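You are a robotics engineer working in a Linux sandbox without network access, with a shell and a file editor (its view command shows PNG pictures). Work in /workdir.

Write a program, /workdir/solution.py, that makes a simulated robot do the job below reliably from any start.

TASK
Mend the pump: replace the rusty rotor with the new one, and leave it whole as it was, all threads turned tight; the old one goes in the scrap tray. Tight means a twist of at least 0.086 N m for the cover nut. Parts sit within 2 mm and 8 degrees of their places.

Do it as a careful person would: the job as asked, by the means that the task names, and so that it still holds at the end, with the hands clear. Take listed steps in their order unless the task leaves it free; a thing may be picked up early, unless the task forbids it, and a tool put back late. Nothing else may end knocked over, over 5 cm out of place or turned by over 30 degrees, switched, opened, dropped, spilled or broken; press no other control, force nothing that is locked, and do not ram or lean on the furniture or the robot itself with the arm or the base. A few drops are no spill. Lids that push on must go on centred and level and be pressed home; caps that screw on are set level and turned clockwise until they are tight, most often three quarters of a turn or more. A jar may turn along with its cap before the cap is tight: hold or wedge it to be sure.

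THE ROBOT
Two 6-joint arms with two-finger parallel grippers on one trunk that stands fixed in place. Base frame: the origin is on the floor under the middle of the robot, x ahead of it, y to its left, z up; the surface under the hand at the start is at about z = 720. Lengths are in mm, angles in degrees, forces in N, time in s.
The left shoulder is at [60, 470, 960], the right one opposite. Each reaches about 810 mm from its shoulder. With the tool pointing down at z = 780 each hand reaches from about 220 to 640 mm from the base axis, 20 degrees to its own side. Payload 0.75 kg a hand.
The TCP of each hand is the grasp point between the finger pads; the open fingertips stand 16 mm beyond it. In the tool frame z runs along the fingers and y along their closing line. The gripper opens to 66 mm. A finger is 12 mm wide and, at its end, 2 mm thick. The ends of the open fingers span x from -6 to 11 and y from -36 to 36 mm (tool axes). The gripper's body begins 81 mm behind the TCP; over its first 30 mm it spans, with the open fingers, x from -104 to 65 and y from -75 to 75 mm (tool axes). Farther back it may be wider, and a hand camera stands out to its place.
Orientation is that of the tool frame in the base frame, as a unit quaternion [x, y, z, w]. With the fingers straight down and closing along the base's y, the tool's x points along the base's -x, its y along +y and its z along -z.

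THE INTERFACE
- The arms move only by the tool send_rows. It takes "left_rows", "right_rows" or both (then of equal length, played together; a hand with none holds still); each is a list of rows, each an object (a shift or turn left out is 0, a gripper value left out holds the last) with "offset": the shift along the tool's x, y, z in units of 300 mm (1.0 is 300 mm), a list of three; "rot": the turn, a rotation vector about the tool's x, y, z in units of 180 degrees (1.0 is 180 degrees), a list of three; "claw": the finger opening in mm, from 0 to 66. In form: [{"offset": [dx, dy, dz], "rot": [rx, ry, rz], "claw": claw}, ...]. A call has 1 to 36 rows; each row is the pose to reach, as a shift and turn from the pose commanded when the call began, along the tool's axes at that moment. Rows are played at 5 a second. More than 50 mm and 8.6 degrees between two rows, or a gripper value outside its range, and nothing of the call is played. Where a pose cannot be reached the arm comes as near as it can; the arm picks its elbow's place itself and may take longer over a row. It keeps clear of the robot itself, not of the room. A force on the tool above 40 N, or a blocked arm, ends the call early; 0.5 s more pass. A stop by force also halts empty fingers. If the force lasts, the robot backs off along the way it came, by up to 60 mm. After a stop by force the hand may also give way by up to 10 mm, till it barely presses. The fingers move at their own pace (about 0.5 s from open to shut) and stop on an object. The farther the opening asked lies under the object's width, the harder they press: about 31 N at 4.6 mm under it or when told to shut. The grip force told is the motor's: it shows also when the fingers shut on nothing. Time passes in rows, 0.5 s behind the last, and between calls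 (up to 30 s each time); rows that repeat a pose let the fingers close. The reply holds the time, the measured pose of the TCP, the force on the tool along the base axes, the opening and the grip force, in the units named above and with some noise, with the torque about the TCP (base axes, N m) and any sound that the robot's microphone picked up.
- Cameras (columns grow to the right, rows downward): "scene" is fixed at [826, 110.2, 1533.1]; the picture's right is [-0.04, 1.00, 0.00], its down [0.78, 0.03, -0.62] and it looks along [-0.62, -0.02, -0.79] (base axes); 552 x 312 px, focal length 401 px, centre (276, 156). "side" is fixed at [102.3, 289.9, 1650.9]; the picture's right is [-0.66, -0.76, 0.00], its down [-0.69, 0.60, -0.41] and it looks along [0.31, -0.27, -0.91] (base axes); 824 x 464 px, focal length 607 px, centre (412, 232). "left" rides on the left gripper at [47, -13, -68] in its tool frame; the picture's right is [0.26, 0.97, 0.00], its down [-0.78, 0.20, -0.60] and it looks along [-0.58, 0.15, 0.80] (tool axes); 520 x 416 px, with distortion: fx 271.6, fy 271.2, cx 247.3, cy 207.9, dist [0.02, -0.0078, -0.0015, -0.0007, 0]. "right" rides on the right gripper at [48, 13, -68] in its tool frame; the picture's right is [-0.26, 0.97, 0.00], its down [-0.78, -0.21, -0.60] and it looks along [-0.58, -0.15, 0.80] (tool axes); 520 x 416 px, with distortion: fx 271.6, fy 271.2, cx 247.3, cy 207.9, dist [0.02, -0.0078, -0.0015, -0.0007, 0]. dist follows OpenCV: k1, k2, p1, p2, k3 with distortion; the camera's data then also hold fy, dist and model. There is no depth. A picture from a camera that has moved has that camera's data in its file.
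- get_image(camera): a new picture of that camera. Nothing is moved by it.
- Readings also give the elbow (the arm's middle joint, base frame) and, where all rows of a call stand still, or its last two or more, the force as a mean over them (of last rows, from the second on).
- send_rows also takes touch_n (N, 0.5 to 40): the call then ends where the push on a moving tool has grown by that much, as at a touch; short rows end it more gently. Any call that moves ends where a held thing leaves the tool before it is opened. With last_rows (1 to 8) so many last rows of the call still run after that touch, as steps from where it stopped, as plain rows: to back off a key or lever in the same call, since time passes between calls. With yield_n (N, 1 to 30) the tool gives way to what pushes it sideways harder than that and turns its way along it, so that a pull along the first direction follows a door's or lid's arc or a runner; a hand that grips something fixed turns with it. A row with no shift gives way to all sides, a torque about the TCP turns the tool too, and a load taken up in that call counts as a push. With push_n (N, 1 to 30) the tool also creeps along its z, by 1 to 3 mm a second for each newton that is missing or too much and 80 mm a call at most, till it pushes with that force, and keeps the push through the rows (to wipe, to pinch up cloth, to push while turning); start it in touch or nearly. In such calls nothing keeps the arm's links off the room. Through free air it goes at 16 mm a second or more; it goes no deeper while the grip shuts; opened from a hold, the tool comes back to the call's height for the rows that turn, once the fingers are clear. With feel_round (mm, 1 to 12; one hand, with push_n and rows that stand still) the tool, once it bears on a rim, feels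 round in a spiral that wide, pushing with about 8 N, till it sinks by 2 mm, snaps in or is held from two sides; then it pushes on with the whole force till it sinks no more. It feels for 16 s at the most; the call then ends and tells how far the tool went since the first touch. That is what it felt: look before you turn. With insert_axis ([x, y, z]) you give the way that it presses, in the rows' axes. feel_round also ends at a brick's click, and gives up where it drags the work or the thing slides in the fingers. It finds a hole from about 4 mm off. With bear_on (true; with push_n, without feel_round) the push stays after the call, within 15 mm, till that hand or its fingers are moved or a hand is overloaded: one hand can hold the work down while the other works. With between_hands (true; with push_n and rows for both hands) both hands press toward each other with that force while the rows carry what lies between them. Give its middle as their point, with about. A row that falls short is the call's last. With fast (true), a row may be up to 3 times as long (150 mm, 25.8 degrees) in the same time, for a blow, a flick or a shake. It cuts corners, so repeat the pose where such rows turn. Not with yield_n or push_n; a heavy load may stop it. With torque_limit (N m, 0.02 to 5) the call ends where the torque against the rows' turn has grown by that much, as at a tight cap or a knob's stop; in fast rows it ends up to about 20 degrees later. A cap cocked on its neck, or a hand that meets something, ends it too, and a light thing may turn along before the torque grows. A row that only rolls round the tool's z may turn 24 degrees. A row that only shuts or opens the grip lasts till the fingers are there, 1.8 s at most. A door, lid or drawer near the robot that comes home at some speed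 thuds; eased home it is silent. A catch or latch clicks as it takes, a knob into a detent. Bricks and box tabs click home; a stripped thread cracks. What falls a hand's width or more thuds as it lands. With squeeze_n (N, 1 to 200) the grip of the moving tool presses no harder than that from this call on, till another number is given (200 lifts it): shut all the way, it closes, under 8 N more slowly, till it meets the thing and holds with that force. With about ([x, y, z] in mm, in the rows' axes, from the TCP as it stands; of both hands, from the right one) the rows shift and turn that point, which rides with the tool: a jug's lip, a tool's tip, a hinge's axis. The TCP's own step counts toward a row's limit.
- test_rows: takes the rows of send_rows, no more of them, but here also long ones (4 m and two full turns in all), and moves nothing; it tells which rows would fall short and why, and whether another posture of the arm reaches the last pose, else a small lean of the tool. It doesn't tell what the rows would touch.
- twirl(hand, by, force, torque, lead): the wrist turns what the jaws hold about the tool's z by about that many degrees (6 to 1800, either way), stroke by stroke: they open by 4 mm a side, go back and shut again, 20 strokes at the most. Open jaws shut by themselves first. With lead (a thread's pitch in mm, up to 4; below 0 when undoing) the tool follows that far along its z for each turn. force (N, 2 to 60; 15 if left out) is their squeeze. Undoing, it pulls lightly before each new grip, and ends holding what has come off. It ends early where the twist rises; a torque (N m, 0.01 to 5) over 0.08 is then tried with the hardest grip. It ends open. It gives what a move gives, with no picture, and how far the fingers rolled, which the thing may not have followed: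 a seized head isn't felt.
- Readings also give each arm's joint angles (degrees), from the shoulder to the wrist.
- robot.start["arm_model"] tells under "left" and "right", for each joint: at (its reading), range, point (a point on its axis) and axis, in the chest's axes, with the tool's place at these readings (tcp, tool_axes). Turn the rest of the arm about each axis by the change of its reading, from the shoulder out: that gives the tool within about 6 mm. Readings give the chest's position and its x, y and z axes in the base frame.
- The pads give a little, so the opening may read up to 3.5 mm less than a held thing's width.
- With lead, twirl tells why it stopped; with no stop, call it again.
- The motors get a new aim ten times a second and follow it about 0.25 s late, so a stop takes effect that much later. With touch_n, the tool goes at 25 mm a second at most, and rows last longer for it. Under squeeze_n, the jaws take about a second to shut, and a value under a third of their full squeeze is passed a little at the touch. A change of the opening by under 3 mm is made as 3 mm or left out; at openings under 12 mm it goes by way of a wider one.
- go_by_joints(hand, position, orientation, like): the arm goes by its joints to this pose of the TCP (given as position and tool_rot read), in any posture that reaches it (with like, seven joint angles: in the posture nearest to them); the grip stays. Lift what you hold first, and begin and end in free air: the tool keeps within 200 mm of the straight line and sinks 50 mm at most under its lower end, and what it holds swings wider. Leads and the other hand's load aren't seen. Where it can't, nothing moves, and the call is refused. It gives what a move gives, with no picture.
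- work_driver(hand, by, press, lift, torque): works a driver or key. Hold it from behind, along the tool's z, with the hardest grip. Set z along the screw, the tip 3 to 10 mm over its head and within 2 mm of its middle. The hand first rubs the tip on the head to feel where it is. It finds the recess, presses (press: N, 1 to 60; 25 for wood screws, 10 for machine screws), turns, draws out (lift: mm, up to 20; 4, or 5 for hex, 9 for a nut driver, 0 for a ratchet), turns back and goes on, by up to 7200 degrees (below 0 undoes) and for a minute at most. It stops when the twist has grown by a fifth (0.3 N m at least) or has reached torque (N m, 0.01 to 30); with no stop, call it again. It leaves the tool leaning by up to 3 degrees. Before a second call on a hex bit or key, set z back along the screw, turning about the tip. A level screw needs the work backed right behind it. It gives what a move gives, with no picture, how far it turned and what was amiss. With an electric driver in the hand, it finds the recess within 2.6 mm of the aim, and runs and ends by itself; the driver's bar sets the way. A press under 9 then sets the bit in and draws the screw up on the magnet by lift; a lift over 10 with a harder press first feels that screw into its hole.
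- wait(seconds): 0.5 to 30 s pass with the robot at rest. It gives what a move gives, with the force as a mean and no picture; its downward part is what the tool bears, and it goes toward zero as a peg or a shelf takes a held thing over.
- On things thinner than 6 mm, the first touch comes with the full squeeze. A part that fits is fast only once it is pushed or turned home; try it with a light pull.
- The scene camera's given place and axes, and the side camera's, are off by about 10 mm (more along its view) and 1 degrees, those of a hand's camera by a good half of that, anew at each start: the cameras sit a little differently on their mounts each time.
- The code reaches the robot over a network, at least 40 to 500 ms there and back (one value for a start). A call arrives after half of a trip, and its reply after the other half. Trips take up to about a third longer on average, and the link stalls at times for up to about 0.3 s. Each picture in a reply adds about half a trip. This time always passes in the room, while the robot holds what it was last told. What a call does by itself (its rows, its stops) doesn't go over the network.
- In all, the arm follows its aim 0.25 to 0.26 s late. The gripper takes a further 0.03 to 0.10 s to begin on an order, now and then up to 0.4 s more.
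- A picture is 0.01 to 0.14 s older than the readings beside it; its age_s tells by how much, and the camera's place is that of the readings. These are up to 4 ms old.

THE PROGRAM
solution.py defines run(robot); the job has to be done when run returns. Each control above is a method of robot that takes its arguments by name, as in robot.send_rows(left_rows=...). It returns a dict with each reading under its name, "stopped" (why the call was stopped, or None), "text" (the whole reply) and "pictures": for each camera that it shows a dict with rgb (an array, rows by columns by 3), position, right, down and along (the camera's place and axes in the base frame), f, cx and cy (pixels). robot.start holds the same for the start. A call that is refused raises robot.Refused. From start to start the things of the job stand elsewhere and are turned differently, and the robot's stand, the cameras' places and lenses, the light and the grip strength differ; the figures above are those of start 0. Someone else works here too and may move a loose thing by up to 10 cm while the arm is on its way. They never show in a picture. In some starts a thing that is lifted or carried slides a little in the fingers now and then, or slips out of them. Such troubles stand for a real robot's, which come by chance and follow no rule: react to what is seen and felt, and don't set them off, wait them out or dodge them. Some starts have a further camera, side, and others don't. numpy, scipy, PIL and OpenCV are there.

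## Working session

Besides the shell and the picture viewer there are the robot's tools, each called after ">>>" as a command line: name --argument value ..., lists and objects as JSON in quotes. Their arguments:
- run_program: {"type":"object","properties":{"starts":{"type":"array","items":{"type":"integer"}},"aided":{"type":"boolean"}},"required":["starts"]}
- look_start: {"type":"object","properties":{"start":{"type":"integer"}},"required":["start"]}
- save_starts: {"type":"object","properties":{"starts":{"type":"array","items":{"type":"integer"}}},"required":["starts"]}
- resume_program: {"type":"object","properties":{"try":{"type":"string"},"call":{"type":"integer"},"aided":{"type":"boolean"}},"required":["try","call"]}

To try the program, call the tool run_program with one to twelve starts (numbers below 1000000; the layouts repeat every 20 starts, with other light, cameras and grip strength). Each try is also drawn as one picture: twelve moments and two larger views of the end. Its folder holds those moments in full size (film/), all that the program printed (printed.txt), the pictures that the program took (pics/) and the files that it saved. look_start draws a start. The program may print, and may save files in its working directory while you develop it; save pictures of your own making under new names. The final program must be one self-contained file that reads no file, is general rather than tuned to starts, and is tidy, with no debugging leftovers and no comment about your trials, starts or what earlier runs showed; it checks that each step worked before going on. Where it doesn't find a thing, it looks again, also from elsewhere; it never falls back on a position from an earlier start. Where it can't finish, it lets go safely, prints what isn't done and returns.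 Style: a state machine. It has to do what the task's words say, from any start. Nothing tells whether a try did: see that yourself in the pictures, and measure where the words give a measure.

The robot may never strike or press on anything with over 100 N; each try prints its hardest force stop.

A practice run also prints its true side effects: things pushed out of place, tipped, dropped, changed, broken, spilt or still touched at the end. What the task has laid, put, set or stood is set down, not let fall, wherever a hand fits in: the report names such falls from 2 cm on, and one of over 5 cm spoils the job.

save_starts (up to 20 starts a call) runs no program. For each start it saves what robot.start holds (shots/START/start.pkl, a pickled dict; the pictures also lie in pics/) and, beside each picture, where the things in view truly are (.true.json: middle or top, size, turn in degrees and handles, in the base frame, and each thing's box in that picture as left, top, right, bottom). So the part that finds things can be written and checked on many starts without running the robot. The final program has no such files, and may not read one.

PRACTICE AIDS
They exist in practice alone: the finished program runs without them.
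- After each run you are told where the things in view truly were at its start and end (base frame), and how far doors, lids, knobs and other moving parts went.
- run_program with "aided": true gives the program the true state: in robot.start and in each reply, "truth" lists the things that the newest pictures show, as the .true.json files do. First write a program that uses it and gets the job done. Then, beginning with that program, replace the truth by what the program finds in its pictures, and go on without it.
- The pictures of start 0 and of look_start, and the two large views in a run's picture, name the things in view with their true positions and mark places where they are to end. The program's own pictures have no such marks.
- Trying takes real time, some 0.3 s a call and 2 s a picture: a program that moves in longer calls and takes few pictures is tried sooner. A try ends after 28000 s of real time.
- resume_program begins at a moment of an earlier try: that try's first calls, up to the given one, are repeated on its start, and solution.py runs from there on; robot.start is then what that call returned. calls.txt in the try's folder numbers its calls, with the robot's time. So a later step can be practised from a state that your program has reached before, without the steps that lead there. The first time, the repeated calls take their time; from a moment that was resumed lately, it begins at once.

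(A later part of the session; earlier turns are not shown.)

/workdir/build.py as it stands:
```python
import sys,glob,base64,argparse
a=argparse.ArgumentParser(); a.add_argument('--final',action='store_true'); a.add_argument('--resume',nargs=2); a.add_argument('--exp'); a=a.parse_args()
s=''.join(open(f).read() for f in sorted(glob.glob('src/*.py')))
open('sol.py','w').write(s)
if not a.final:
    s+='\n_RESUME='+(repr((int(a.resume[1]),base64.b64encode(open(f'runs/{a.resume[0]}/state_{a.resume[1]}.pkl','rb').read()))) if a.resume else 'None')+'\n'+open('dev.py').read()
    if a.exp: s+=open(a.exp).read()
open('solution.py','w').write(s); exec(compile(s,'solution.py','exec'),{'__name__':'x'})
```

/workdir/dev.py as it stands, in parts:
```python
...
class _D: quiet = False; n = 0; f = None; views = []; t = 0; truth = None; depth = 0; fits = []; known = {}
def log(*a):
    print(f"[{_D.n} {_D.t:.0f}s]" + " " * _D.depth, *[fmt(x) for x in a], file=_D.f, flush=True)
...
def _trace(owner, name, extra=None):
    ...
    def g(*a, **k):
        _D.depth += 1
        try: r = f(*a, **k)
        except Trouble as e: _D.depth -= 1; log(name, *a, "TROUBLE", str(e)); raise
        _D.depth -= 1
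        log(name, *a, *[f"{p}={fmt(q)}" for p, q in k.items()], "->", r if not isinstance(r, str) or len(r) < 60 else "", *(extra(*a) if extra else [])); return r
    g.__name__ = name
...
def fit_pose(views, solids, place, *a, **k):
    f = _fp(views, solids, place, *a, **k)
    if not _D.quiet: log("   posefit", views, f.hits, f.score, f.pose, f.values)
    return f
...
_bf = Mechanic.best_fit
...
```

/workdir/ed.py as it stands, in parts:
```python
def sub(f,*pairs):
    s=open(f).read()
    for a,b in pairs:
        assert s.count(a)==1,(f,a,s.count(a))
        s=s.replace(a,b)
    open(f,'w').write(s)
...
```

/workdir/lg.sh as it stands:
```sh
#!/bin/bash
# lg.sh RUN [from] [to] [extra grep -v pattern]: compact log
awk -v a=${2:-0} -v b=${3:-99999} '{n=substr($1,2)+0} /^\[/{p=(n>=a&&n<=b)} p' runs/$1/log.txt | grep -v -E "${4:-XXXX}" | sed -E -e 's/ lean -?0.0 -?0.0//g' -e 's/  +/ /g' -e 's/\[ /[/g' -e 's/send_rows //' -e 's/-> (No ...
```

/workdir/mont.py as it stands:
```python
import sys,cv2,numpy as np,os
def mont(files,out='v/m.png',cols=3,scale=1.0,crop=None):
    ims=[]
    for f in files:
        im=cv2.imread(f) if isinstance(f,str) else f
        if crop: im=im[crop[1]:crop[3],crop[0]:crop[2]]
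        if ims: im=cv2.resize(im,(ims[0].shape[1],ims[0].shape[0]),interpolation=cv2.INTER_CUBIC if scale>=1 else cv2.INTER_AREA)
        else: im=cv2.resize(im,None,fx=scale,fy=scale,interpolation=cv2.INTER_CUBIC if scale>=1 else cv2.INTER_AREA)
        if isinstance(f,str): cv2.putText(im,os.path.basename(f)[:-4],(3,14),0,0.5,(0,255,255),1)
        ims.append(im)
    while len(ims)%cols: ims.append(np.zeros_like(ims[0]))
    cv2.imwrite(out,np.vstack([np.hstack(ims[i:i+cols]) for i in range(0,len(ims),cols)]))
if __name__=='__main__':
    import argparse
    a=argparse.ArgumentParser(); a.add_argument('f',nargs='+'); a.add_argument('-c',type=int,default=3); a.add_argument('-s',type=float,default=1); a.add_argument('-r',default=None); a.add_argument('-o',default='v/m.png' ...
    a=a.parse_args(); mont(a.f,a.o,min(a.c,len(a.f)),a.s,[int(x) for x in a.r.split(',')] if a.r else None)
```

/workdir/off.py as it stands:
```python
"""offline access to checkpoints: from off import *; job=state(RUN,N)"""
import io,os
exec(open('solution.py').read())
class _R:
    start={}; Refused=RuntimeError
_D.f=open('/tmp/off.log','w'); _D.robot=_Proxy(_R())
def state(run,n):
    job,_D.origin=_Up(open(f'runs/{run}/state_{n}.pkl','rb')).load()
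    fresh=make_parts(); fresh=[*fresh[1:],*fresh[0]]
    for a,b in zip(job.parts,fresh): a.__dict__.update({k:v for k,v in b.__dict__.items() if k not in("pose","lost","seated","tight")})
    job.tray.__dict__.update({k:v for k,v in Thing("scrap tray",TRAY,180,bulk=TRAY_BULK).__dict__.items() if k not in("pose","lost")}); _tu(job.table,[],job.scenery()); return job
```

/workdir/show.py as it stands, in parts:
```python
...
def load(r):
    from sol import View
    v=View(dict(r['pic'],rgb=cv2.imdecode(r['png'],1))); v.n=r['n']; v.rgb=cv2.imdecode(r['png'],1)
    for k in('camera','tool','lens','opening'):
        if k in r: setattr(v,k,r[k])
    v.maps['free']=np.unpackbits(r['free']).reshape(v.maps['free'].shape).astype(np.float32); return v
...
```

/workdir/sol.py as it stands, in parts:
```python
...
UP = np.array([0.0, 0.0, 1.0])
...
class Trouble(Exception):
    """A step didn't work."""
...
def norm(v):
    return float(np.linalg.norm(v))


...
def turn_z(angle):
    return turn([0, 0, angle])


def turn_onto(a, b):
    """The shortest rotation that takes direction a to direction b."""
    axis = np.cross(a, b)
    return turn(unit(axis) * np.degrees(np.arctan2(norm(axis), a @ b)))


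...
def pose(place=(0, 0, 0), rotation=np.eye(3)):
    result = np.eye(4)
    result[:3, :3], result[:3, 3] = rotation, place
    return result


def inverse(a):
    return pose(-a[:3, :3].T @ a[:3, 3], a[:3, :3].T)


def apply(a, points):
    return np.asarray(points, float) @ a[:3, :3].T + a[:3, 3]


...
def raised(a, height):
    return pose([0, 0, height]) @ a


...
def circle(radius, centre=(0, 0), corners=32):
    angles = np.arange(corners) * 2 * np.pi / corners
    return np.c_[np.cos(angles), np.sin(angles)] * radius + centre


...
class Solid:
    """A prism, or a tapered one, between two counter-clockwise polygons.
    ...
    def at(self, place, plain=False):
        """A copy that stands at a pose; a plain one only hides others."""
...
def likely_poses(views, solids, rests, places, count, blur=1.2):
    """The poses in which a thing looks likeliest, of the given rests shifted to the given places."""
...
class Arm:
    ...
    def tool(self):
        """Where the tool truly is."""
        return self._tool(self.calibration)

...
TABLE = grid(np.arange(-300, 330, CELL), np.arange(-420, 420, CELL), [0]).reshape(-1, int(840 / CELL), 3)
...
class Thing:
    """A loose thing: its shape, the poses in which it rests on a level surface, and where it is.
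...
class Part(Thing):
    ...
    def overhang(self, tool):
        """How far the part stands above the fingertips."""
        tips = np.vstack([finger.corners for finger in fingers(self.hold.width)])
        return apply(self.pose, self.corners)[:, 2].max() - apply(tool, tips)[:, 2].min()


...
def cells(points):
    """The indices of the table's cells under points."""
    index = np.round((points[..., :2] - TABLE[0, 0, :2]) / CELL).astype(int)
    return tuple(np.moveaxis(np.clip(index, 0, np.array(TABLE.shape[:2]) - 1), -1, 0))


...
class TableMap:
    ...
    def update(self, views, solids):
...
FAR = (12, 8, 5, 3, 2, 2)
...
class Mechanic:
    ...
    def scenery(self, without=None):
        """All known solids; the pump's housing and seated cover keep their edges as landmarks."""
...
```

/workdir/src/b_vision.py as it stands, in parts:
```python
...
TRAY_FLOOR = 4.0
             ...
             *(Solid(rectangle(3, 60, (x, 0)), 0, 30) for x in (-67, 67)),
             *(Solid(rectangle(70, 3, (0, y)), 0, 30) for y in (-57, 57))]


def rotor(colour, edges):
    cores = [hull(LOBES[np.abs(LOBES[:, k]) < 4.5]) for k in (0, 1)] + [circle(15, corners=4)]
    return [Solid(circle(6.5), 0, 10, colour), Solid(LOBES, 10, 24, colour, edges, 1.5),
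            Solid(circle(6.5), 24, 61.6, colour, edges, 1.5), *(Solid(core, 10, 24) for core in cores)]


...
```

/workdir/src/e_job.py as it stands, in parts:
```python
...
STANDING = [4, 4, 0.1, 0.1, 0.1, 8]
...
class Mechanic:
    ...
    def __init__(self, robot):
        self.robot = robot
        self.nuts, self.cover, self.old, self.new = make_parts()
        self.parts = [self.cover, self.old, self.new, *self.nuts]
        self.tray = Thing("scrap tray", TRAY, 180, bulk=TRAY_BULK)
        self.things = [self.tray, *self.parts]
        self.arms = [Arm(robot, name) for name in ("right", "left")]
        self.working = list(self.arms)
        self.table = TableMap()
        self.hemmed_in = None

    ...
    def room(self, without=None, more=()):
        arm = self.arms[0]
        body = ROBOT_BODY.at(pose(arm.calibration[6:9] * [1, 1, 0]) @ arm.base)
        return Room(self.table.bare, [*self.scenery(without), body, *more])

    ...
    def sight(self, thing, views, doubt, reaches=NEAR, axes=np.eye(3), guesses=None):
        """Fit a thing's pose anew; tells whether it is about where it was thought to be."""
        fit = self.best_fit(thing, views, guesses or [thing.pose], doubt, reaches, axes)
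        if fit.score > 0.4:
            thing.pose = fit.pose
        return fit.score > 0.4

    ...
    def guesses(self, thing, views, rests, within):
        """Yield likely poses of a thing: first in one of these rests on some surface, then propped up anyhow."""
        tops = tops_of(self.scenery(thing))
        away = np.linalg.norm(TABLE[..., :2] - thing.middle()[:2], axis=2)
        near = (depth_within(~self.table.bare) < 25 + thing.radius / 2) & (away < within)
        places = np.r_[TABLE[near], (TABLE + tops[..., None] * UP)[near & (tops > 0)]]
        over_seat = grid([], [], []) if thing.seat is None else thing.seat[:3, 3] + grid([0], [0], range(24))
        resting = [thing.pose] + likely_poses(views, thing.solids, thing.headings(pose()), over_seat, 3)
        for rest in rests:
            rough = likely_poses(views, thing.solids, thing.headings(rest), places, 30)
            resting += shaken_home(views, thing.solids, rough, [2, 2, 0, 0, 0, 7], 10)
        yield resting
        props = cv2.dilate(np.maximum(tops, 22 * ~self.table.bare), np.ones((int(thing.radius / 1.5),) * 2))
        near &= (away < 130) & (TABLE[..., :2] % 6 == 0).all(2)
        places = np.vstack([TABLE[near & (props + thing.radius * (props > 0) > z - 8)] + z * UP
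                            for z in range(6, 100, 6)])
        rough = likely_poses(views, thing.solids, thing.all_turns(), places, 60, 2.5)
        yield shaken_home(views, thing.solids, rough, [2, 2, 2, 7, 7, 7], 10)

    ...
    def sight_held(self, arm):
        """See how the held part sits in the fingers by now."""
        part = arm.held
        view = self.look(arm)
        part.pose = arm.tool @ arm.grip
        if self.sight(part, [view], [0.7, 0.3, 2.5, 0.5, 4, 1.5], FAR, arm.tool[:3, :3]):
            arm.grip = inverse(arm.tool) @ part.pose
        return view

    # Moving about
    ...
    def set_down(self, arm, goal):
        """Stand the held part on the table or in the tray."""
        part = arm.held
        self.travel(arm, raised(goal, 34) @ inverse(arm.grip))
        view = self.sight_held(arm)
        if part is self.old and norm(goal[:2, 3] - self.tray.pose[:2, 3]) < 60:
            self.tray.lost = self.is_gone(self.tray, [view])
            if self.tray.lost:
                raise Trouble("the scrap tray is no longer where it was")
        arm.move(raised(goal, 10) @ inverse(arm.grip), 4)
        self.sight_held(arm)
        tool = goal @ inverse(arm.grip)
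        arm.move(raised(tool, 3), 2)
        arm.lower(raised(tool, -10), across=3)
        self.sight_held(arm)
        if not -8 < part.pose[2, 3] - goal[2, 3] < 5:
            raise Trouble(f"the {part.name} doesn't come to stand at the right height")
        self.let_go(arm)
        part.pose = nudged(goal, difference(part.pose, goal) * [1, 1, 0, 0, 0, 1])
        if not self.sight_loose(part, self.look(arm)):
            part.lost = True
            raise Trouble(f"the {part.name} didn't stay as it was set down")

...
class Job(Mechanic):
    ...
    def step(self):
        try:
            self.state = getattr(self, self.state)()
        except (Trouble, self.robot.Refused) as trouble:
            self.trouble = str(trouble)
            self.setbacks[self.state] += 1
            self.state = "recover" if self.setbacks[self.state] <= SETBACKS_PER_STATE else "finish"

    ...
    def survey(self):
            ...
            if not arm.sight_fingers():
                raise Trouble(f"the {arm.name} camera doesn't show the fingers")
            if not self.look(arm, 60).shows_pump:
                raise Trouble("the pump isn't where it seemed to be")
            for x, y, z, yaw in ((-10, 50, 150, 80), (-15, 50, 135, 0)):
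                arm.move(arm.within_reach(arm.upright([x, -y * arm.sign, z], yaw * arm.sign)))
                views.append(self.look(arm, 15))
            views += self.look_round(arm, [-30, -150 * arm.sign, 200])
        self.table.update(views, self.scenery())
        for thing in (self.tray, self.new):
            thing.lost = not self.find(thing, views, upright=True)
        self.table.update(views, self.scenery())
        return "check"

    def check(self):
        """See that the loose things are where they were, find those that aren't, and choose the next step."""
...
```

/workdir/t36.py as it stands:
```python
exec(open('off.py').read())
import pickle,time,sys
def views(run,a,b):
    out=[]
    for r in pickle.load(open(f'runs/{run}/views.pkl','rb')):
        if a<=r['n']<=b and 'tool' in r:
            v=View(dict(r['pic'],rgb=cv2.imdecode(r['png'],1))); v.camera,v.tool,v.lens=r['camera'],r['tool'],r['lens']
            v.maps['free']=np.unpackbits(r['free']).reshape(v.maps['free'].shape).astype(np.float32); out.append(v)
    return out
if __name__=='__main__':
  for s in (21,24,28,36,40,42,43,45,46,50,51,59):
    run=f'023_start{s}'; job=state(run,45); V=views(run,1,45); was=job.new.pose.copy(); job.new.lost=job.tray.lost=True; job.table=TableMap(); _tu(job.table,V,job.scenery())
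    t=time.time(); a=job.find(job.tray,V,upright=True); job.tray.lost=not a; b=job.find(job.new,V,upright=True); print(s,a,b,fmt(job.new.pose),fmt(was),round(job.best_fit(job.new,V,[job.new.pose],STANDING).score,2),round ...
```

View /workdir/runs/025_start80/film.png

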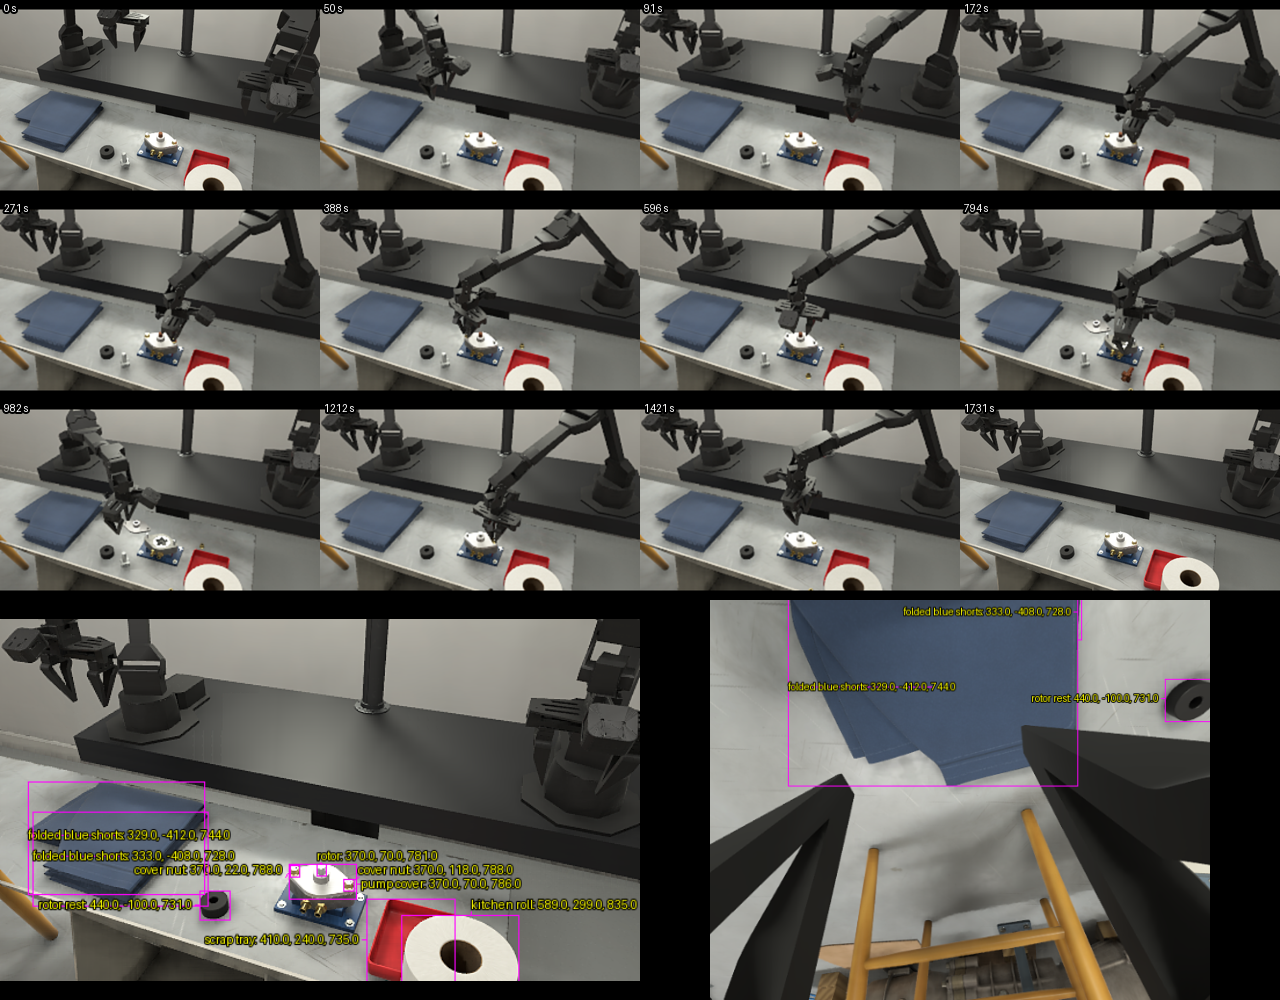

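```bash
cd /workdir && ./lg.sh 025_start80 651 675 "correct|\. (left|right)| fit \[|sight |best_views|posefit" | cut -c1-200 | head -40; python mont.py runs/025_start80/map_0045.png runs/025_start80/map_0367.png runs/025_start80/map_0651.png -c 3 -s 2
```

```text
[651 1424s] look_round left [0 0 170] -> [view645 view647 view649 view651]
[651 1424s] is_gone scrap tray [view645 view647 view649 view651] -> False
[651 1424s] is_gone rusty rotor [view645 view647 view649 view651] -> False
[651 1424s] is_gone nut [view645 view647 view649 view651] -> False
[651 1424s] check -> put_nut_on
[651 1424s] === STATE put_nut_on
[651 1424s] route Room [right left] nut [[<0.0 -48.1 69.5 yaw 0> 0] [<0.0 -48.1 69.5 yaw 60> 0] [<0.0 -48.1 69.5 yaw 120> 0] [<0.0 -48.1 69.5 yaw 180> 0] [<0.0 -48.1 69.5 yaw -120> 0] [<0.0 -48.1 69.5
[651 1424s] arrange nut [[<0.0 -48.1 69.5 yaw 0> 0] [<0.0 -48.1 69.5 yaw 60> 0] [<0.0 -48.1 69.5 yaw 120> 0] [<0.0 -48.1 69.5 yaw 180> 0] [<0.0 -48.1 69.5 yaw -120> 0] [<0.0 -48.1 69.5 yaw -60> 0]] Tr
[652 1429s] . left [510.8, 150.1, 772.2] F [-7.5, 4.3, 0.3] T [-0.05, -0.08, -0.03] w 26.00 0.10
[652 1429s] move left <139.0 81.9 54.7 yaw -165 v> 20 26.20 at <141.4 83.3 54.5 yaw -165 lean -0.1 0.0 v> press -0.19
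[652 1429s] travel left <139.0 81.9 54.7 yaw -165 v> 26.20 -> None
[653 1429s] sight_loose nut view653 [12 8 5 3 2 2] -> True
[654 1433s] . left [506.2, 148.8, 749.5] F [0.1, 0.8, 2.4] T [0.1, 0.11, 0.02] w 26.00 0.00
[654 1433s] move left <137.6 81.5 34.7 yaw -153 v> 3 at <137.3 82.0 32.0 yaw -153 lean 0.2 -0.1 v> press -0.36
[655 1433s] sight_loose nut view655 [6 4 2 2] -> True
[656 1436s] . left [507.2, 147.3, 736.7] F [-5.6, 2.8, 1.8] T [0.09, 0.05, -0.04] w 26.00 0.10
[656 1436s] move left <138.4 81.0 19.6 yaw -144 v> 3 at <138.4 80.6 19.2 yaw -144 lean 0.1 0.1 v> press -0.08
[657 1436s] reach_for left nut <-0.8 0.0 19.6 yaw -180 v> -> None
[658 1438s] . left [506.0, 147.5, 735.8] F [-1.3, 0.1, 0.0] T [-0.15, -0.08, 0.03] w 26.00 0.00
[659 1440s] . left [505.8, 147.6, 735.3] F [3.5, -2.9, -3.9] T [-0.01, -0.05, 0.0] w 26.00 0.10
[660 1441s] . left [506.4, 147.6, 737.0] F [2.9, -2.1, -3.3] T [0.02, 0.0, 0.0] w 26.00 0.00
[661 1443s] . left [507.6, 146.5, 738.9] F [-1.9, 1.8, -2.2] T [0.0, -0.1, -0.01] w 26.00 0.00
[662 1444s] . left [508.9, 146.3, 739.2] F [-1.1, 0.4, 1.1] T [0.01, -0.03, 0.0] w 26.00 0.20
[663 1446s] . left [506.5, 148.6, 736.0] F [1.7, -1.5, 0.5] T [0.1, 0.1, -0.01] w 26.00 0.00
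[664 1448s] . left [507.2, 148.3, 737.7] F [-6.8, 4.1, 1.5] T [-0.04, -0.15, 0.02] w 26.00 0.00
[664 1448s] settle left <138.2 80.7 19.6 yaw -151 v> 0.80 1.40 at <138.4 81.7 20.1 yaw -151 lean -0.2 -0.4 v> press -0.39
[665 1449s] . left [508.0, 148.5, 738.1] F [-3.2, 2.2, 2.1] T [0.08, 0.01, 0.01] w 12.00 33.00
[665 1449s] grip left nut <-0.8 0.0 19.6 yaw -180 v> -> None
[666 1452s] . left [507.6, 149.0, 756.4] F [2.5, -1.8, -3.0] T [-0.03, -0.12, -0.04] w 12.00 32.60
[666 1452s] move left <139.2 81.9 40.5 yaw -151 lean -0.2 -0.3 v> 3 at <138.5 82.3 38.8 yaw -151 lean -0.0 -0.5 v> press -2.61
[667 1452s] TRUTH cover nut [139. 83. 24.] y-32.0 t0
[667 1452s] sight_held left -> view667
[667 1452s] take left nut <-0.8 0.0 19.6 yaw -180 v> -> None
[668 1456s] . left [508.3, 148.8, 820.6] F [-1.3, -0.3, -3.5] T [-0.11, -0.11, -0.06] w 12.00 33.00
[668 1456s] move left <138.5 82.3 106.0 yaw -151 lean -0.0 -0.5 v> 12 None at <138.5 81.7 103.0 yaw -151 lean -0.2 -0.4 v> press -2.58
[669 1459s] . left [509.6, 147.0, 828.2] F [2.3, -2.7, -1.3] T [0.1, 0.06, 0.01] w 12.00 33.00
[669 1459s] roll left 241.13 at <139.8 79.8 110.6 yaw 89 lean -0.4 -0.1 v> press -2.25
[670 1464s] . left [370.8, 19.0, 829.5] F [-3.8, 6.5, 0.5] T [-0.1, -0.02, 0.0] w 12.00 33.20
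[670 1464s] move left <-0.1 -47.5 111.7 yaw 110 lean -0.7 1.4 v> 12 None at <1.5 -47.1 111.9 yaw 110 lean -0.8 1.2 v> press -0.19
[670 1464s] travel left <-0.1 -47.5 111.7 yaw 110 lean -0.7 1.4 v> -> None
```

View /workdir/v/m.png

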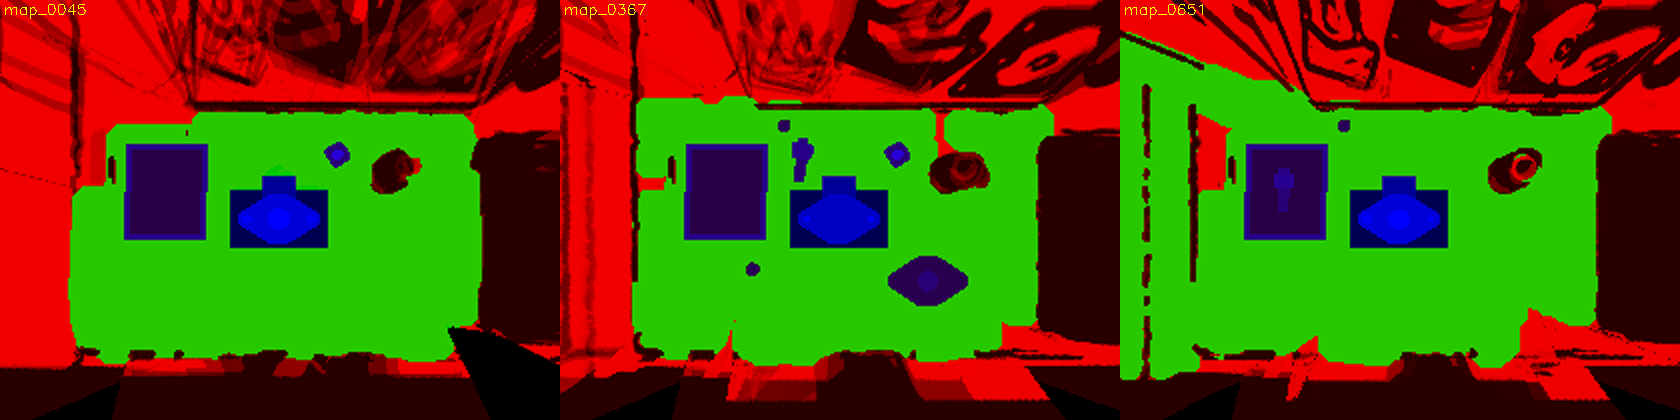

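```bash
cd /workdir; cat > t45.py <<'E'
import pickle,cv2,numpy as np,sys
ims=[]
for run in ('025_start80','025_start81','025_start83','025_start87'):
    R=[r for r in pickle.load(open(f'runs/{run}/views.pkl','rb')) if 'tool' in r and r['n']<=53]
    def sc(r):
        c=r['camera']; d=np.array([200,180,30])-c[:3,3]; return -(d/np.linalg.norm(d))@c[:3,2]
    R.sort(key=sc)
    row=[]
    for r in R[:3]:
        im=cv2.imdecode(r['png'],1)[...,::-1].copy(); cv2.putText(im,f"{run} {r['n']}",(5,15),0,.5,(0,255,255)); row.append(im)
    ims.append(np.hstack(row))
cv2.imwrite('v/m.png',cv2.resize(np.vstack(ims),None,fx=.8,fy=.8,interpolation=cv2.INTER_AREA))
E
python t45.py
```

```text
(no output)
```

View /workdir/v/m.png

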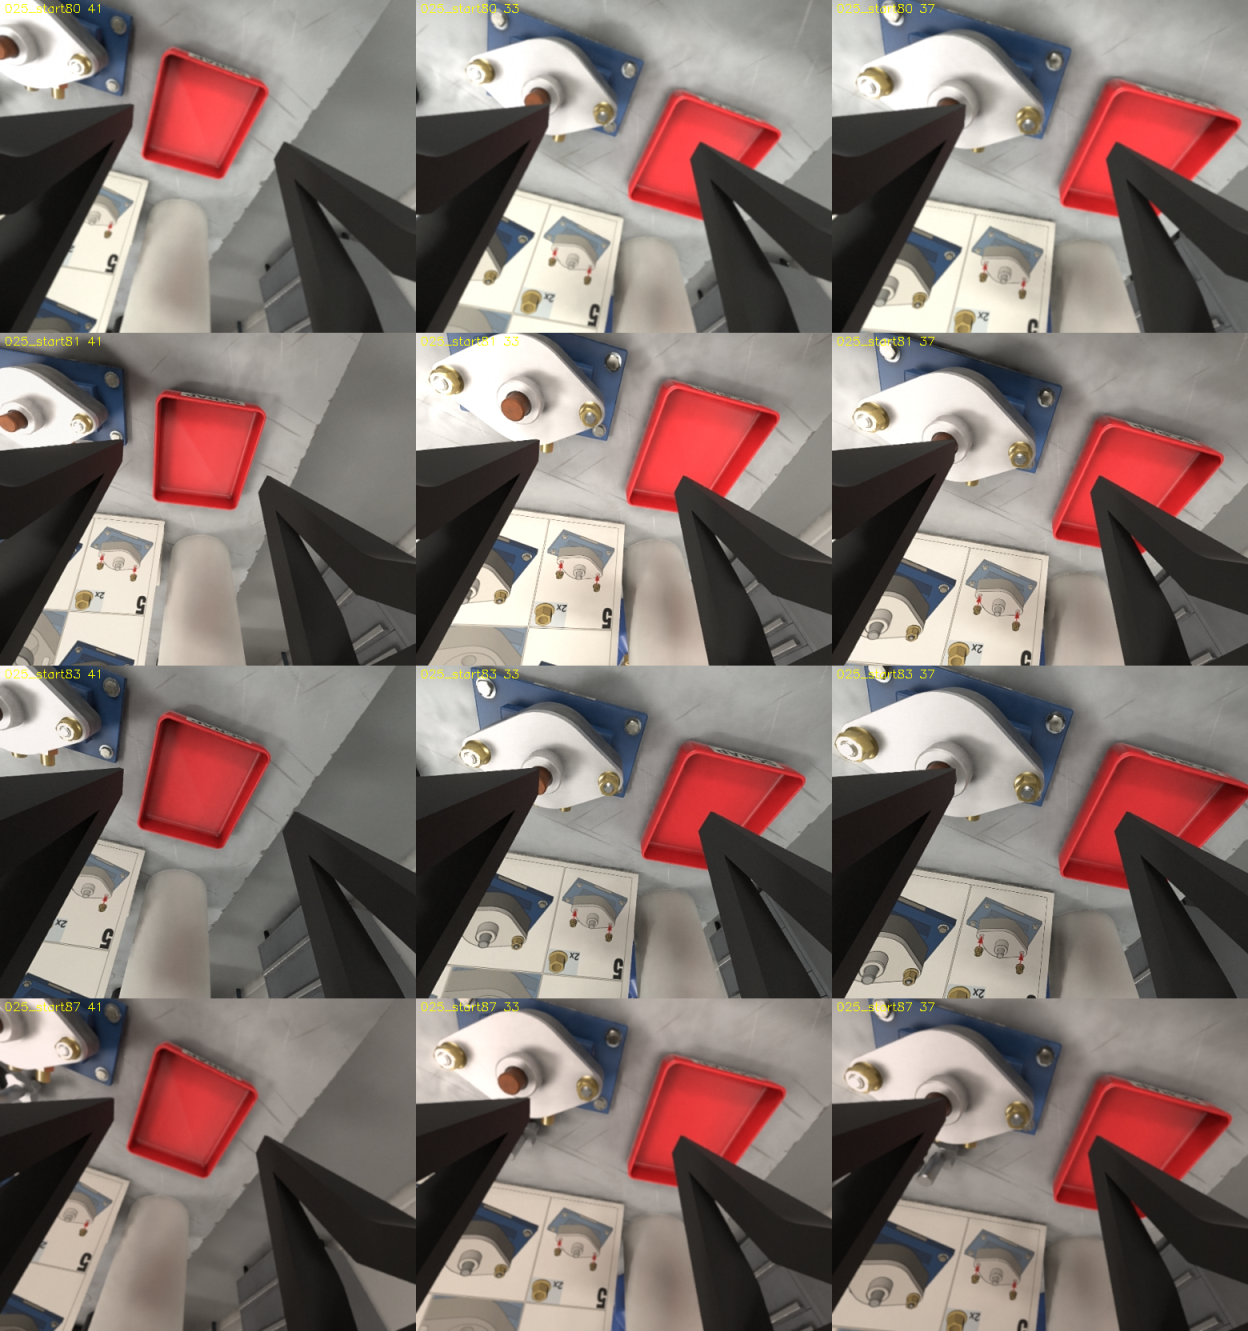

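```bash
cd /workdir && cat util.py | head -20; python - <<'E'
import json,glob,numpy as np
for s in range(20):
    T={}
    for f in glob.glob(f'shots/{s}/pics/*.true.json')+glob.glob(f'shots/{s+20}/pics/*.true.json'):
        d=json.load(open(f)); 
        for t in (d if isinstance(d,list) else d.get('things',[])): T[t['name']]=t
    o=np.array(T['pump cover']['centre'])*[1,1,0]
    print(s,o[:2],{k:((np.array(t['centre'])-o).tolist()[:2],t.get('size') if s==0 else '') for k,t in T.items() if k in('kitchen roll','oil can','scrap tray','leaflet') })
E
```

```text
import pickle,json,glob,numpy as np
def truth(s):
    T={}
    for f in sorted(glob.glob(f'shots/{s}/pics/*.true.json')):
        for t in json.load(open(f))['things']:
            k=(t['name'],tuple(t.get('centre',t.get('top'))))
            T[k]=t
    return list(T.values())
def start(s): return pickle.load(open(f'shots/{s}/start.pkl','rb'))
0 [370.  70.] {'kitchen roll': ([250.0, 200.0], [112.0, 112.0, 230.0]), 'scrap tray': ([40.0, 170.0], [120.0, 140.0, 30.0]), 'leaflet': ([264.0, -82.0], [420.0, 193.0, 265.0])}
1 [320.  20.] {'scrap tray': ([40.0, 170.0], ''), 'kitchen roll': ([250.0, 200.0], ''), 'leaflet': ([264.0, -82.0], '')}
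2 [370.  20.] {'scrap tray': ([40.0, 170.0], ''), 'kitchen roll': ([250.0, 200.0], ''), 'leaflet': ([264.0, -82.0], '')}
3 [420.  20.] {'leaflet': ([264.0, -82.0], ''), 'scrap tray': ([40.0, 170.0], ''), 'kitchen roll': ([250.0, 200.0], '')}
4 [320.  20.] {'scrap tray': ([0.0, 148.0], ''), 'kitchen roll': ([250.0, 200.0], ''), 'leaflet': ([264.0, -82.0], '')}
5 [320.  20.] {'kitchen roll': ([250.0, 200.0], ''), 'scrap tray': ([40.0, 170.0], ''), 'oil can': ([450.0, 200.0], ''), 'leaflet': ([264.0, -82.0], '')}
6 [420.  20.] {'scrap tray': ([40.0, 170.0], ''), 'kitchen roll': ([250.0, 200.0], ''), 'leaflet': ([264.0, -82.0], '')}
7 [370. 120.] {'leaflet': ([277.0, -83.0], ''), 'scrap tray': ([40.0, 170.0], ''), 'kitchen roll': ([250.0, 200.0], '')}
8 [370. 120.] {'kitchen roll': ([250.0, 200.0], ''), 'scrap tray': ([40.0, 170.0], ''), 'leaflet': ([264.0, -82.0], '')}
9 [320.  20.] {'leaflet': ([264.0, -82.0], ''), 'scrap tray': ([40.0, 170.0], ''), 'kitchen roll': ([250.0, 200.0], '')}
10 [320.  70.] {'leaflet': ([264.0, -82.0], ''), 'kitchen roll': ([250.0, 200.0], ''), 'scrap tray': ([40.0, 170.0], ''), 'oil can': ([450.0, 200.0], '')}
11 [370. -30.] {'scrap tray': ([40.0, 170.0], ''), 'kitchen roll': ([250.0, 200.0], ''), 'leaflet': ([264.0, -82.0], '')}
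12 [420. -30.] {'scrap tray': ([40.0, 170.0], ''), 'kitchen roll': ([250.0, 200.0], ''), 'leaflet': ([264.0, -82.0], '')}
13 [370.  20.] {'scrap tray': ([40.0, 170.0], ''), 'kitchen roll': ([250.0, 200.0], ''), 'leaflet': ([264.0, -82.0], '')}
14 [370. -30.] {'scrap tray': ([40.0, 170.0], ''), 'kitchen roll': ([250.0, 200.0], ''), 'leaflet': ([264.0, -82.0], '')}
15 [420. -30.] {'scrap tray': ([40.0, 170.0], ''), 'leaflet': ([264.0, -82.0], ''), 'kitchen roll': ([250.0, 200.0], '')}
16 [320.  20.] {'kitchen roll': ([250.0, 200.0], ''), 'leaflet': ([264.0, -82.0], ''), 'scrap tray': ([40.0, 170.0], ''), 'oil can': ([450.0, 200.0], '')}
17 [370.  20.] {'scrap tray': ([40.0, 170.0], ''), 'kitchen roll': ([250.0, 200.0], ''), 'leaflet': ([264.0, -82.0], '')}
18 [370. -30.] {'scrap tray': ([40.0, 170.0], ''), 'kitchen roll': ([250.0, 200.0], ''), 'leaflet': ([264.0, -82.0], '')}
19 [420.  70.] {'scrap tray': ([40.0, 170.0], ''), 'kitchen roll': ([250.0, 200.0], ''), 'leaflet': ([264.0, -82.0], '')}
```

```bash
cd /workdir; python build.py; cat > t46.py <<'E'
exec(open('t36.py').read().split("if __name__")[0])
import glob
ROLL=[Solid(circle(56,corners=48),0,230,"any",step=6)]
for run in sys.argv[1:]:
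    job=state(run,45); V=views(run,1,45); t=time.time()
    places=TABLE[::2,::2].reshape(-1,3)
    P=likely_poses(V,ROLL,[pose()],places,5,1.8)
    _D.quiet=True
    F=[fit_pose(V,ROLL+[s.at(inverse(p),True) for s in job.scenery()],p,[4,4,.1,.1,.1,.1],FAR) for p in P]
    print(run,round(time.time()-t,1),[(np.round(f.pose[:2,3]).tolist(),f.hits,f.visible) for f in F])
E
cat par.sh; ./par.sh t46.py $(ls runs | grep -E "^02[35]")
```

```text
#!/bin/bash
# par.sh script args... : split args over two processes
export OMP_NUM_THREADS=1 OPENBLAS_NUM_THREADS=1; s=$1; shift; a=(); b=(); k=0
for x in "$@"; do if ((k++%2)); then b+=($x); else a+=($x); fi; done
python $s ${a[@]} > /tmp/a.txt 2>&1 & python $s ${b[@]} > /tmp/b.txt 2>&1; wait; cat /tmp/a.txt /tmp/b.txt
023_start21 1.1 [([223.0, 74.0], 151, 424), ([266.0, 72.0], 110, 386), ([253.0, 202.0], 146, 242), ([225.0, -36.0], 109, 399), ([225.0, -194.0], 89, 269)]
023_start28 1.1 [([222.0, 72.0], 135, 387), ([232.0, 72.0], 131, 383), ([252.0, 201.0], 161, 261), ([252.0, -263.0], 72, 280), ([222.0, -235.0], 96, 317)]
023_start40 1.0 [([222.0, 73.0], 133, 404), ([253.0, 201.0], 156, 248), ([176.0, 186.0], 71, 263), ([220.0, -235.0], 75, 244), ([294.0, 97.0], 111, 384)]
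023_start43 1.1 [([223.0, 73.0], 143, 367), ([269.0, 72.0], 108, 295), ([252.0, 200.0], 165, 277), ([325.0, 70.0], 101, 273), ([219.0, -37.0], 114, 349)]
023_start46 1.2 [([224.0, 73.0], 145, 393), ([228.0, 73.0], 125, 384), ([252.0, 201.0], 158, 271), ([220.0, -37.0], 98, 366), ([222.0, -84.0], 100, 361)]
023_start51 1.1 [([222.0, 73.0], 139, 333), ([231.0, 73.0], 103, 341), ([252.0, 200.0], 172, 282), ([252.0, -263.0], 63, 248), ([238.0, 185.0], 61, 306)]
025_start80 1.2 [([222.0, 73.0], 134, 332), ([268.0, 72.0], 109, 316), ([252.0, 200.0], 159, 287), ([324.0, 70.0], 82, 303), ([176.0, 185.0], 82, 328)]
025_start82 1.1 [([223.0, 73.0], 147, 328), ([269.0, 71.0], 114, 307), ([253.0, 201.0], 172, 286), ([176.0, 186.0], 78, 301), ([251.0, -245.0], 68, 254)]
025_start84 1.2 [([223.0, 72.0], 145, 344), ([269.0, 72.0], 90, 357), ([252.0, 200.0], 149, 273), ([247.0, -239.0], 62, 258), ([324.0, 70.0], 104, 354)]
025_start86 1.1 [([222.0, 73.0], 126, 356), ([230.0, 73.0], 109, 342), ([252.0, 201.0], 179, 257), ([220.0, -37.0], 110, 417), ([225.0, -246.0], 88, 281)]
023_start24 1.2 [([223.0, 73.0], 126, 386), ([265.0, 71.0], 93, 379), ([252.0, 200.0], 141, 254), ([220.0, -37.0], 98, 388), ([325.0, 67.0], 90, 354)]
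023_start36 1.0 [([224.0, 73.0], 147, 373), ([269.0, 72.0], 117, 373), ([252.0, 201.0], 169, 269), ([195.0, -196.0], 100, 324), ([250.0, -239.0], 68, 248)]
023_start42 1.1 [([223.0, 73.0], 135, 341), ([232.0, 73.0], 97, 340), ([252.0, 200.0], 140, 256), ([225.0, -37.0], 108, 352), ([251.0, -244.0], 72, 246)]
023_start45 1.1 [([223.0, 73.0], 156, 432), ([252.0, 201.0], 153, 260), ([230.0, 73.0], 130, 419), ([198.0, -196.0], 115, 282), ([173.0, -403.0], 54, 161)]
023_start50 1.1 [([222.0, 73.0], 147, 400), ([268.0, 73.0], 109, 369), ([252.0, 201.0], 135, 252), ([250.0, -245.0], 60, 228), ([177.0, 186.0], 78, 317)]
023_start59 1.1 [([222.0, 73.0], 122, 323), ([231.0, 73.0], 90, 310), ([253.0, 200.0], 170, 281), ([220.0, -84.0], 123, 396), ([175.0, 186.0], 62, 285)]
025_start81 1.2 [([223.0, 74.0], 149, 407), ([234.0, 74.0], 122, 414), ([252.0, 201.0], 142, 241), ([176.0, 186.0], 73, 288), ([222.0, -195.0], 103, 284)]
025_start83 1.2 [([223.0, 72.0], 137, 349), ([228.0, 73.0], 134, 344), ([252.0, 200.0], 199, 303), ([219.0, -37.0], 117, 364), ([217.0, -82.0], 113, 408)]
025_start85 1.2 [([223.0, 73.0], 135, 363), ([252.0, 201.0], 144, 244), ([230.0, 73.0], 107, 370), ([221.0, -36.0], 104, 384), ([196.0, -196.0], 123, 305)]
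025_start87 1.1 [([235.0, 72.0], 140, 382), ([238.0, 72.0], 135, 376), ([253.0, 201.0], 156, 234), ([234.0, -84.0], 106, 382), ([235.0, -39.0], 114, 393)]
```

```bash
cd /workdir && mkdir -p bak/v4 && cp src/*.py bak/v4/ && cat ed.py && python - <<'E'
from ed import *
sub('src/b_vision.py',('''

def rotor(colour, edges):''','''
KITCHEN_ROLL = [Solid(circle(56, corners=48), 0, 230, "any", step=6)]


def rotor(colour, edges):'''))
sub('src/b_vision.py',('''(-57, 57))]

KITCHEN''','''(-57, 57))]
KITCHEN'''))
f='src/e_job.py'
sub(f,('''        self.things = [self.tray, *self.parts]
''','''        self.things = [self.tray, *self.parts]
        self.obstacles = []
'''),
('''[*self.scenery(without), body, *more]''','''[*self.scenery(without), *self.obstacles, body, *more]'''),
('''        resting = [thing.pose] + likely_poses(''','''        corners = apply(thing.pose, thing.corners)
        sunk = (tops[cells(corners)] - corners[:, 2]).max()
        resting = [raised(thing.pose, sunk * (abs(sunk) < 6))]
        resting += likely_poses('''),
('''        self.table.update(views, self.scenery())
        return "check"
''','''        self.table.update(views, self.scenery())
        roll = Thing("kitchen roll", KITCHEN_ROLL, 360)  # as grey as the table, so the map misses it
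        guesses = likely_poses(views, roll.solids, [pose()], TABLE[::2, ::2].reshape(-1, 3), 12, 1.8)
        if self.sight(roll, views, STANDING, FAR, guesses=guesses):
            self.obstacles = [Solid(circle(62), 0, 235).at(roll.pose)]
        return "check"
'''),
('''        if self.sight(part, [view], [0.7, 0.3, 2.5, 0.5, 4, 1.5], FAR, arm.tool[:3, :3]):
            arm.grip = inverse(arm.tool) @ part.pose
        return view
''','''        for slides in ([0], range(4, 25, 4)):
            guesses = [raised(part.pose, -slide) for slide in slides if slide < part.overhang(arm.tool)]
            if self.sight(part, [view], [0.7, 0.3, 2.5, 0.5, 4, 1.5], FAR, arm.tool[:3, :3], guesses):
                arm.grip = inverse(arm.tool) @ part.pose
                break
        return view
'''),
('''            raise Trouble(f"the {part.name} doesn't come to stand at the right height")''',
'''            self.obstacles.append(Solid(circle(4, goal[:2, 3]), 0, TRAY_FLOOR + 1))
            raise Trouble(f"the {part.name} doesn't come to stand at the right height")'''),
('''        except (Trouble, self.robot.Refused) as trouble:
            self.trouble = str(trouble)
''','''        except Exception as trouble:
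            self.trouble = str(trouble)
'''))
s=open('dev.py').read()
s=s.replace('''        except Trouble as e: _D.depth -= 1; log(name, *a, "TROUBLE", str(e)); raise
''','''        except Trouble as e: _D.depth -= 1; log(name, *a, "TROUBLE", str(e)); raise
        except Exception as e: _D.depth -= 1; log(name, "CRASH", _tb.format_exc()); raise
''')
open('dev.py','w').write(s)
E
python build.py
grep -hE "sight_held" -B2 runs/02[35]_*/log.txt | grep posefit | awk '{for(i=1;i<=NF;i++) if($i=="posefit") s=$(i+3); n=($0~/rusty/)?"rusty":($0~/new rotor/)?"new":($0~/cover/)?"cover":"nut"; print n, s}' | sort | awk '{a[$1]=a[$1]" "$2; c[$1]++} END{for(k in a) print k, c[k], substr(a[k],1,200)}'
```

```text
def sub(f,*pairs):
    s=open(f).read()
    for a,b in pairs:
        assert s.count(a)==1,(f,a,s.count(a))
        s=s.replace(a,b)
    open(f,'w').write(s)
def put(f,name,new):
    """replace the def/class of that name (any indent) by new text"""
    import re
    s=open(f).read(); m=list(re.finditer(r'^( *)(def|class) '+name+r'\b',s,re.M)); assert len(m)==1,(name,len(m)); m=m[0]
    e=re.compile(r'\n+(?= {0,%d}\S)'%len(m[1])).search(s,m.end()); end=e.start() if e else len(s.rstrip())
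    open(f,'w').write(s[:m.start()]+new.strip('\n')+s[end:] if new else s[:m.start()]+s[e.end() if e else len(s):])
nut 279  0.48 0.48 0.53 0.53 0.54 0.55 0.56 0.56 0.56 0.56 0.56 0.57 0.57 0.58 0.59 0.59 0.59 0.59 0.59 0.59 0.59 0.59 0.59 0.59 0.60 0.60 0.60 0.60 0.60 0.61 0.61 0.61 0.61 0.62 0.62 0.62 0.62 0.62 0.62 0.63
new 93  0.40 0.47 0.48 0.49 0.50 0.50 0.50 0.52 0.52 0.52 0.52 0.54 0.55 0.56 0.58 0.59 0.59 0.59 0.60 0.60 0.61 0.61 0.61 0.62 0.62 0.62 0.62 0.62 0.63 0.63 0.63 0.64 0.64 0.64 0.65 0.65 0.66 0.66 0.66 0.66
rusty 108  0.14 0.18 0.19 0.20 0.20 0.20 0.21 0.21 0.21 0.22 0.22 0.23 0.24 0.24 0.25 0.26 0.26 0.27 0.27 0.28 0.28 0.28 0.30 0.36 0.37 0.38 0.39 0.42 0.42 0.43 0.43 0.44 0.46 0.47 0.47 0.47 0.48 0.48 0.49 0.49
cover 140  0.73 0.75 0.77 0.77 0.77 0.77 0.78 0.78 0.79 0.79 0.79 0.79 0.79 0.79 0.80 0.81 0.81 0.82 0.83 0.83 0.83 0.83 0.84 0.84 0.84 0.84 0.84 0.84 0.84 0.84 0.84 0.84 0.84 0.84 0.84 0.84 0.84 0.84 0.85 0.85
```

```bash
cd /workdir && cat > t47.py <<'E'
exec(open('t36.py').read().split("if __name__")[0])
import re
for run in sys.argv[1:]:
    L=open(f'runs/{run}/log.txt').read().split('\n'); V={v.n:v for v in views(run,280,600)}; job=state(run,53)
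    for t in job.things: t.lost=True
    for i,l in enumerate(L):
        if 'sight_held' in l and 'posefit' in L[i-2]:
            m=re.search(r'view(\d+)\] (\d+) (\S+) <(\S+) (\S+) (\S+) yaw (\S+) lean (\S+) (\S+?)( v)?> (.*?) \[',L[i-2]); n=int(m[1])
            if m[10] or n not in V or 'rotor' not in m[11]: continue
            x,y,z,yaw,a,b=map(float,m.groups()[3:9]); zz=np.sin(np.radians([a,b])); zz=np.r_[zz,np.sqrt(max(1-zz@zz,0))]
            P=pose([x,y,z],turn_onto(UP,zz)@turn_z(yaw)); part=job.old if 'rusty' in m[11] else job.new; v=V[n]
            F=[_bf(job,part,[v],[raised(P,-s)],[0.7,0.3,2.5,0.5,4,1.5],FAR,v.tool[:3,:3]) for s in (0,5,10,15,20)]
            k=int(np.argmax([f.score for f in F]))
            if abs(F[k].pose[2,3]-F[0].pose[2,3])>1.5: print(run,n,m[11],[(round(f.score,2),round(f.pose[2,3]-z,1)) for f in F])
E
./par.sh t47.py $(ls runs | grep -E "^02[35]") | sed 's/np.float64//g'
```

```text
Traceback (most recent call last):
  File "/workdir/t47.py", line 4, in <module>
    L=open(f'runs/{run}/log.txt').read().split('\n'); V={v.n:v for v in views(run,280,600)}; job=state(run,53)
                                                                                                 ~~~~~^^^^^^^^
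  File "<string>", line 8, in state
FileNotFoundError: [Errno 2] No such file or directory: 'runs/023_start40/state_53.pkl'
Traceback (most recent call last):
  File "/workdir/t47.py", line 4, in <module>
    L=open(f'runs/{run}/log.txt').read().split('\n'); V={v.n:v for v in views(run,280,600)}; job=state(run,53)
                                                                                                 ~~~~~^^^^^^^^
  File "<string>", line 8, in state
FileNotFoundError: [Errno 2] No such file or directory: 'runs/023_start36/state_53.pkl'
```

```bash
cd /workdir && sed -i 's/job=state(run,53)/job=state(run,45)/' t47.py && ./par.sh t47.py $(ls runs | grep -E "^02[35]") | sed 's/np.float64//g'
```

```text
025_start82 335 rusty rotor [(0.65, (-0.1)), (0.67, (-1.9)), (0.51, (-5.3)), (0.14, (-14.4)), (0.12, (-20.5))]
025_start82 404 new rotor [(0.65, (-0.3)), (0.68, (-2.1)), (0.43, (-12.3)), (0.49, (-14.8)), (0.32, (-19.4))]
025_start84 400 new rotor [(0.7, (0.2)), (0.73, (-1.5)), (0.32, (-11.6)), (0.28, (-14.2)), (0.2, (-17.9))]
025_start83 338 rusty rotor [(0.35, (-0.9)), (0.47, (-8.2)), (0.61, (-11.3)), (0.63, (-12.5)), (0.58, (-13.4))]
025_start83 340 rusty rotor [(0.44, (-0.5)), (0.41, (-7.5)), (0.5, (-11.1)), (0.49, (-12.1)), (0.41, (-15.5))]
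025_start83 345 rusty rotor [(0.18, (-0.2)), (0.32, (-6.5)), (0.34, (-10.4)), (0.32, (-12.3)), (0.2, (-20.2))]
025_start83 366 rusty rotor [(0.3, (-0.3)), (0.35, (-4.1)), (0.35, (-11.1)), (0.34, (-13.6)), (0.16, (-19.8))]
025_start83 368 rusty rotor [(0.34, (-0.3)), (0.35, (-6.7)), (0.31, (-9.5)), (0.31, (-12.7)), (0.2, (-18.3))]
025_start83 373 rusty rotor [(0.21, (0.0)), (0.18, (-4.9)), (0.27, (-10.4)), (0.29, (-13.6)), (0.15, (-18.7))]
025_start83 394 rusty rotor [(0.23, (0.2)), (0.21, (-5.2)), (0.23, (-11.3)), (0.3, (-13.1)), (0.2, (-18.4))]
025_start83 396 rusty rotor [(0.29, (0.2)), (0.29, (-4.6)), (0.32, (-11.2)), (0.3, (-14.1)), (0.15, (-18.6))]
025_start83 400 rusty rotor [(0.25, (-0.0)), (0.27, (-4.4)), (0.32, (-10.4)), (0.25, (-12.8)), (0.1, (-20.3))]
025_start83 421 rusty rotor [(0.18, (0.9)), (0.19, (-4.7)), (0.2, (-10.8)), (0.14, (-14.0)), (0.08, (-20.2))]
025_start83 423 rusty rotor [(0.27, (0.2)), (0.29, (-5.4)), (0.23, (-11.2)), (0.23, (-13.2)), (0.11, (-20.2))]
025_start83 448 rusty rotor [(0.21, (0.2)), (0.15, (-4.0)), (0.22, (-11.3)), (0.2, (-13.1)), (0.07, (-19.1))]
025_start83 450 rusty rotor [(0.19, (0.5)), (0.23, (-5.1)), (0.19, (-10.7)), (0.1, (-14.2)), (0.07, (-19.0))]
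025_start83 454 rusty rotor [(0.27, (-0.2)), (0.28, (-2.9)), (0.19, (-9.2)), (0.08, (-15.0)), (0.12, (-20.0))]
025_start83 480 rusty rotor [(0.24, (1.5)), (0.28, (-3.9)), (0.23, (-9.4)), (0.07, (-15.0)), (0.07, (-20.3))]
025_start83 501 rusty rotor [(0.22, (0.5)), (0.23, (-3.7)), (0.21, (-9.6)), (0.18, (-12.0)), (0.07, (-20.4))]
025_start83 503 rusty rotor [(0.22, (-0.3)), (0.26, (-3.4)), (0.21, (-8.8)), (0.09, (-14.8)), (0.1, (-19.8))]
025_start83 507 rusty rotor [(0.28, (-0.2)), (0.28, (-2.9)), (0.24, (-9.1)), (0.07, (-15.2)), (0.11, (-19.6))]
025_start85 520 new rotor [(0.72, (-0.3)), (0.76, (-2.5)), (0.35, (-12.5)), (0.35, (-16.0)), (0.42, (-18.5))]
```

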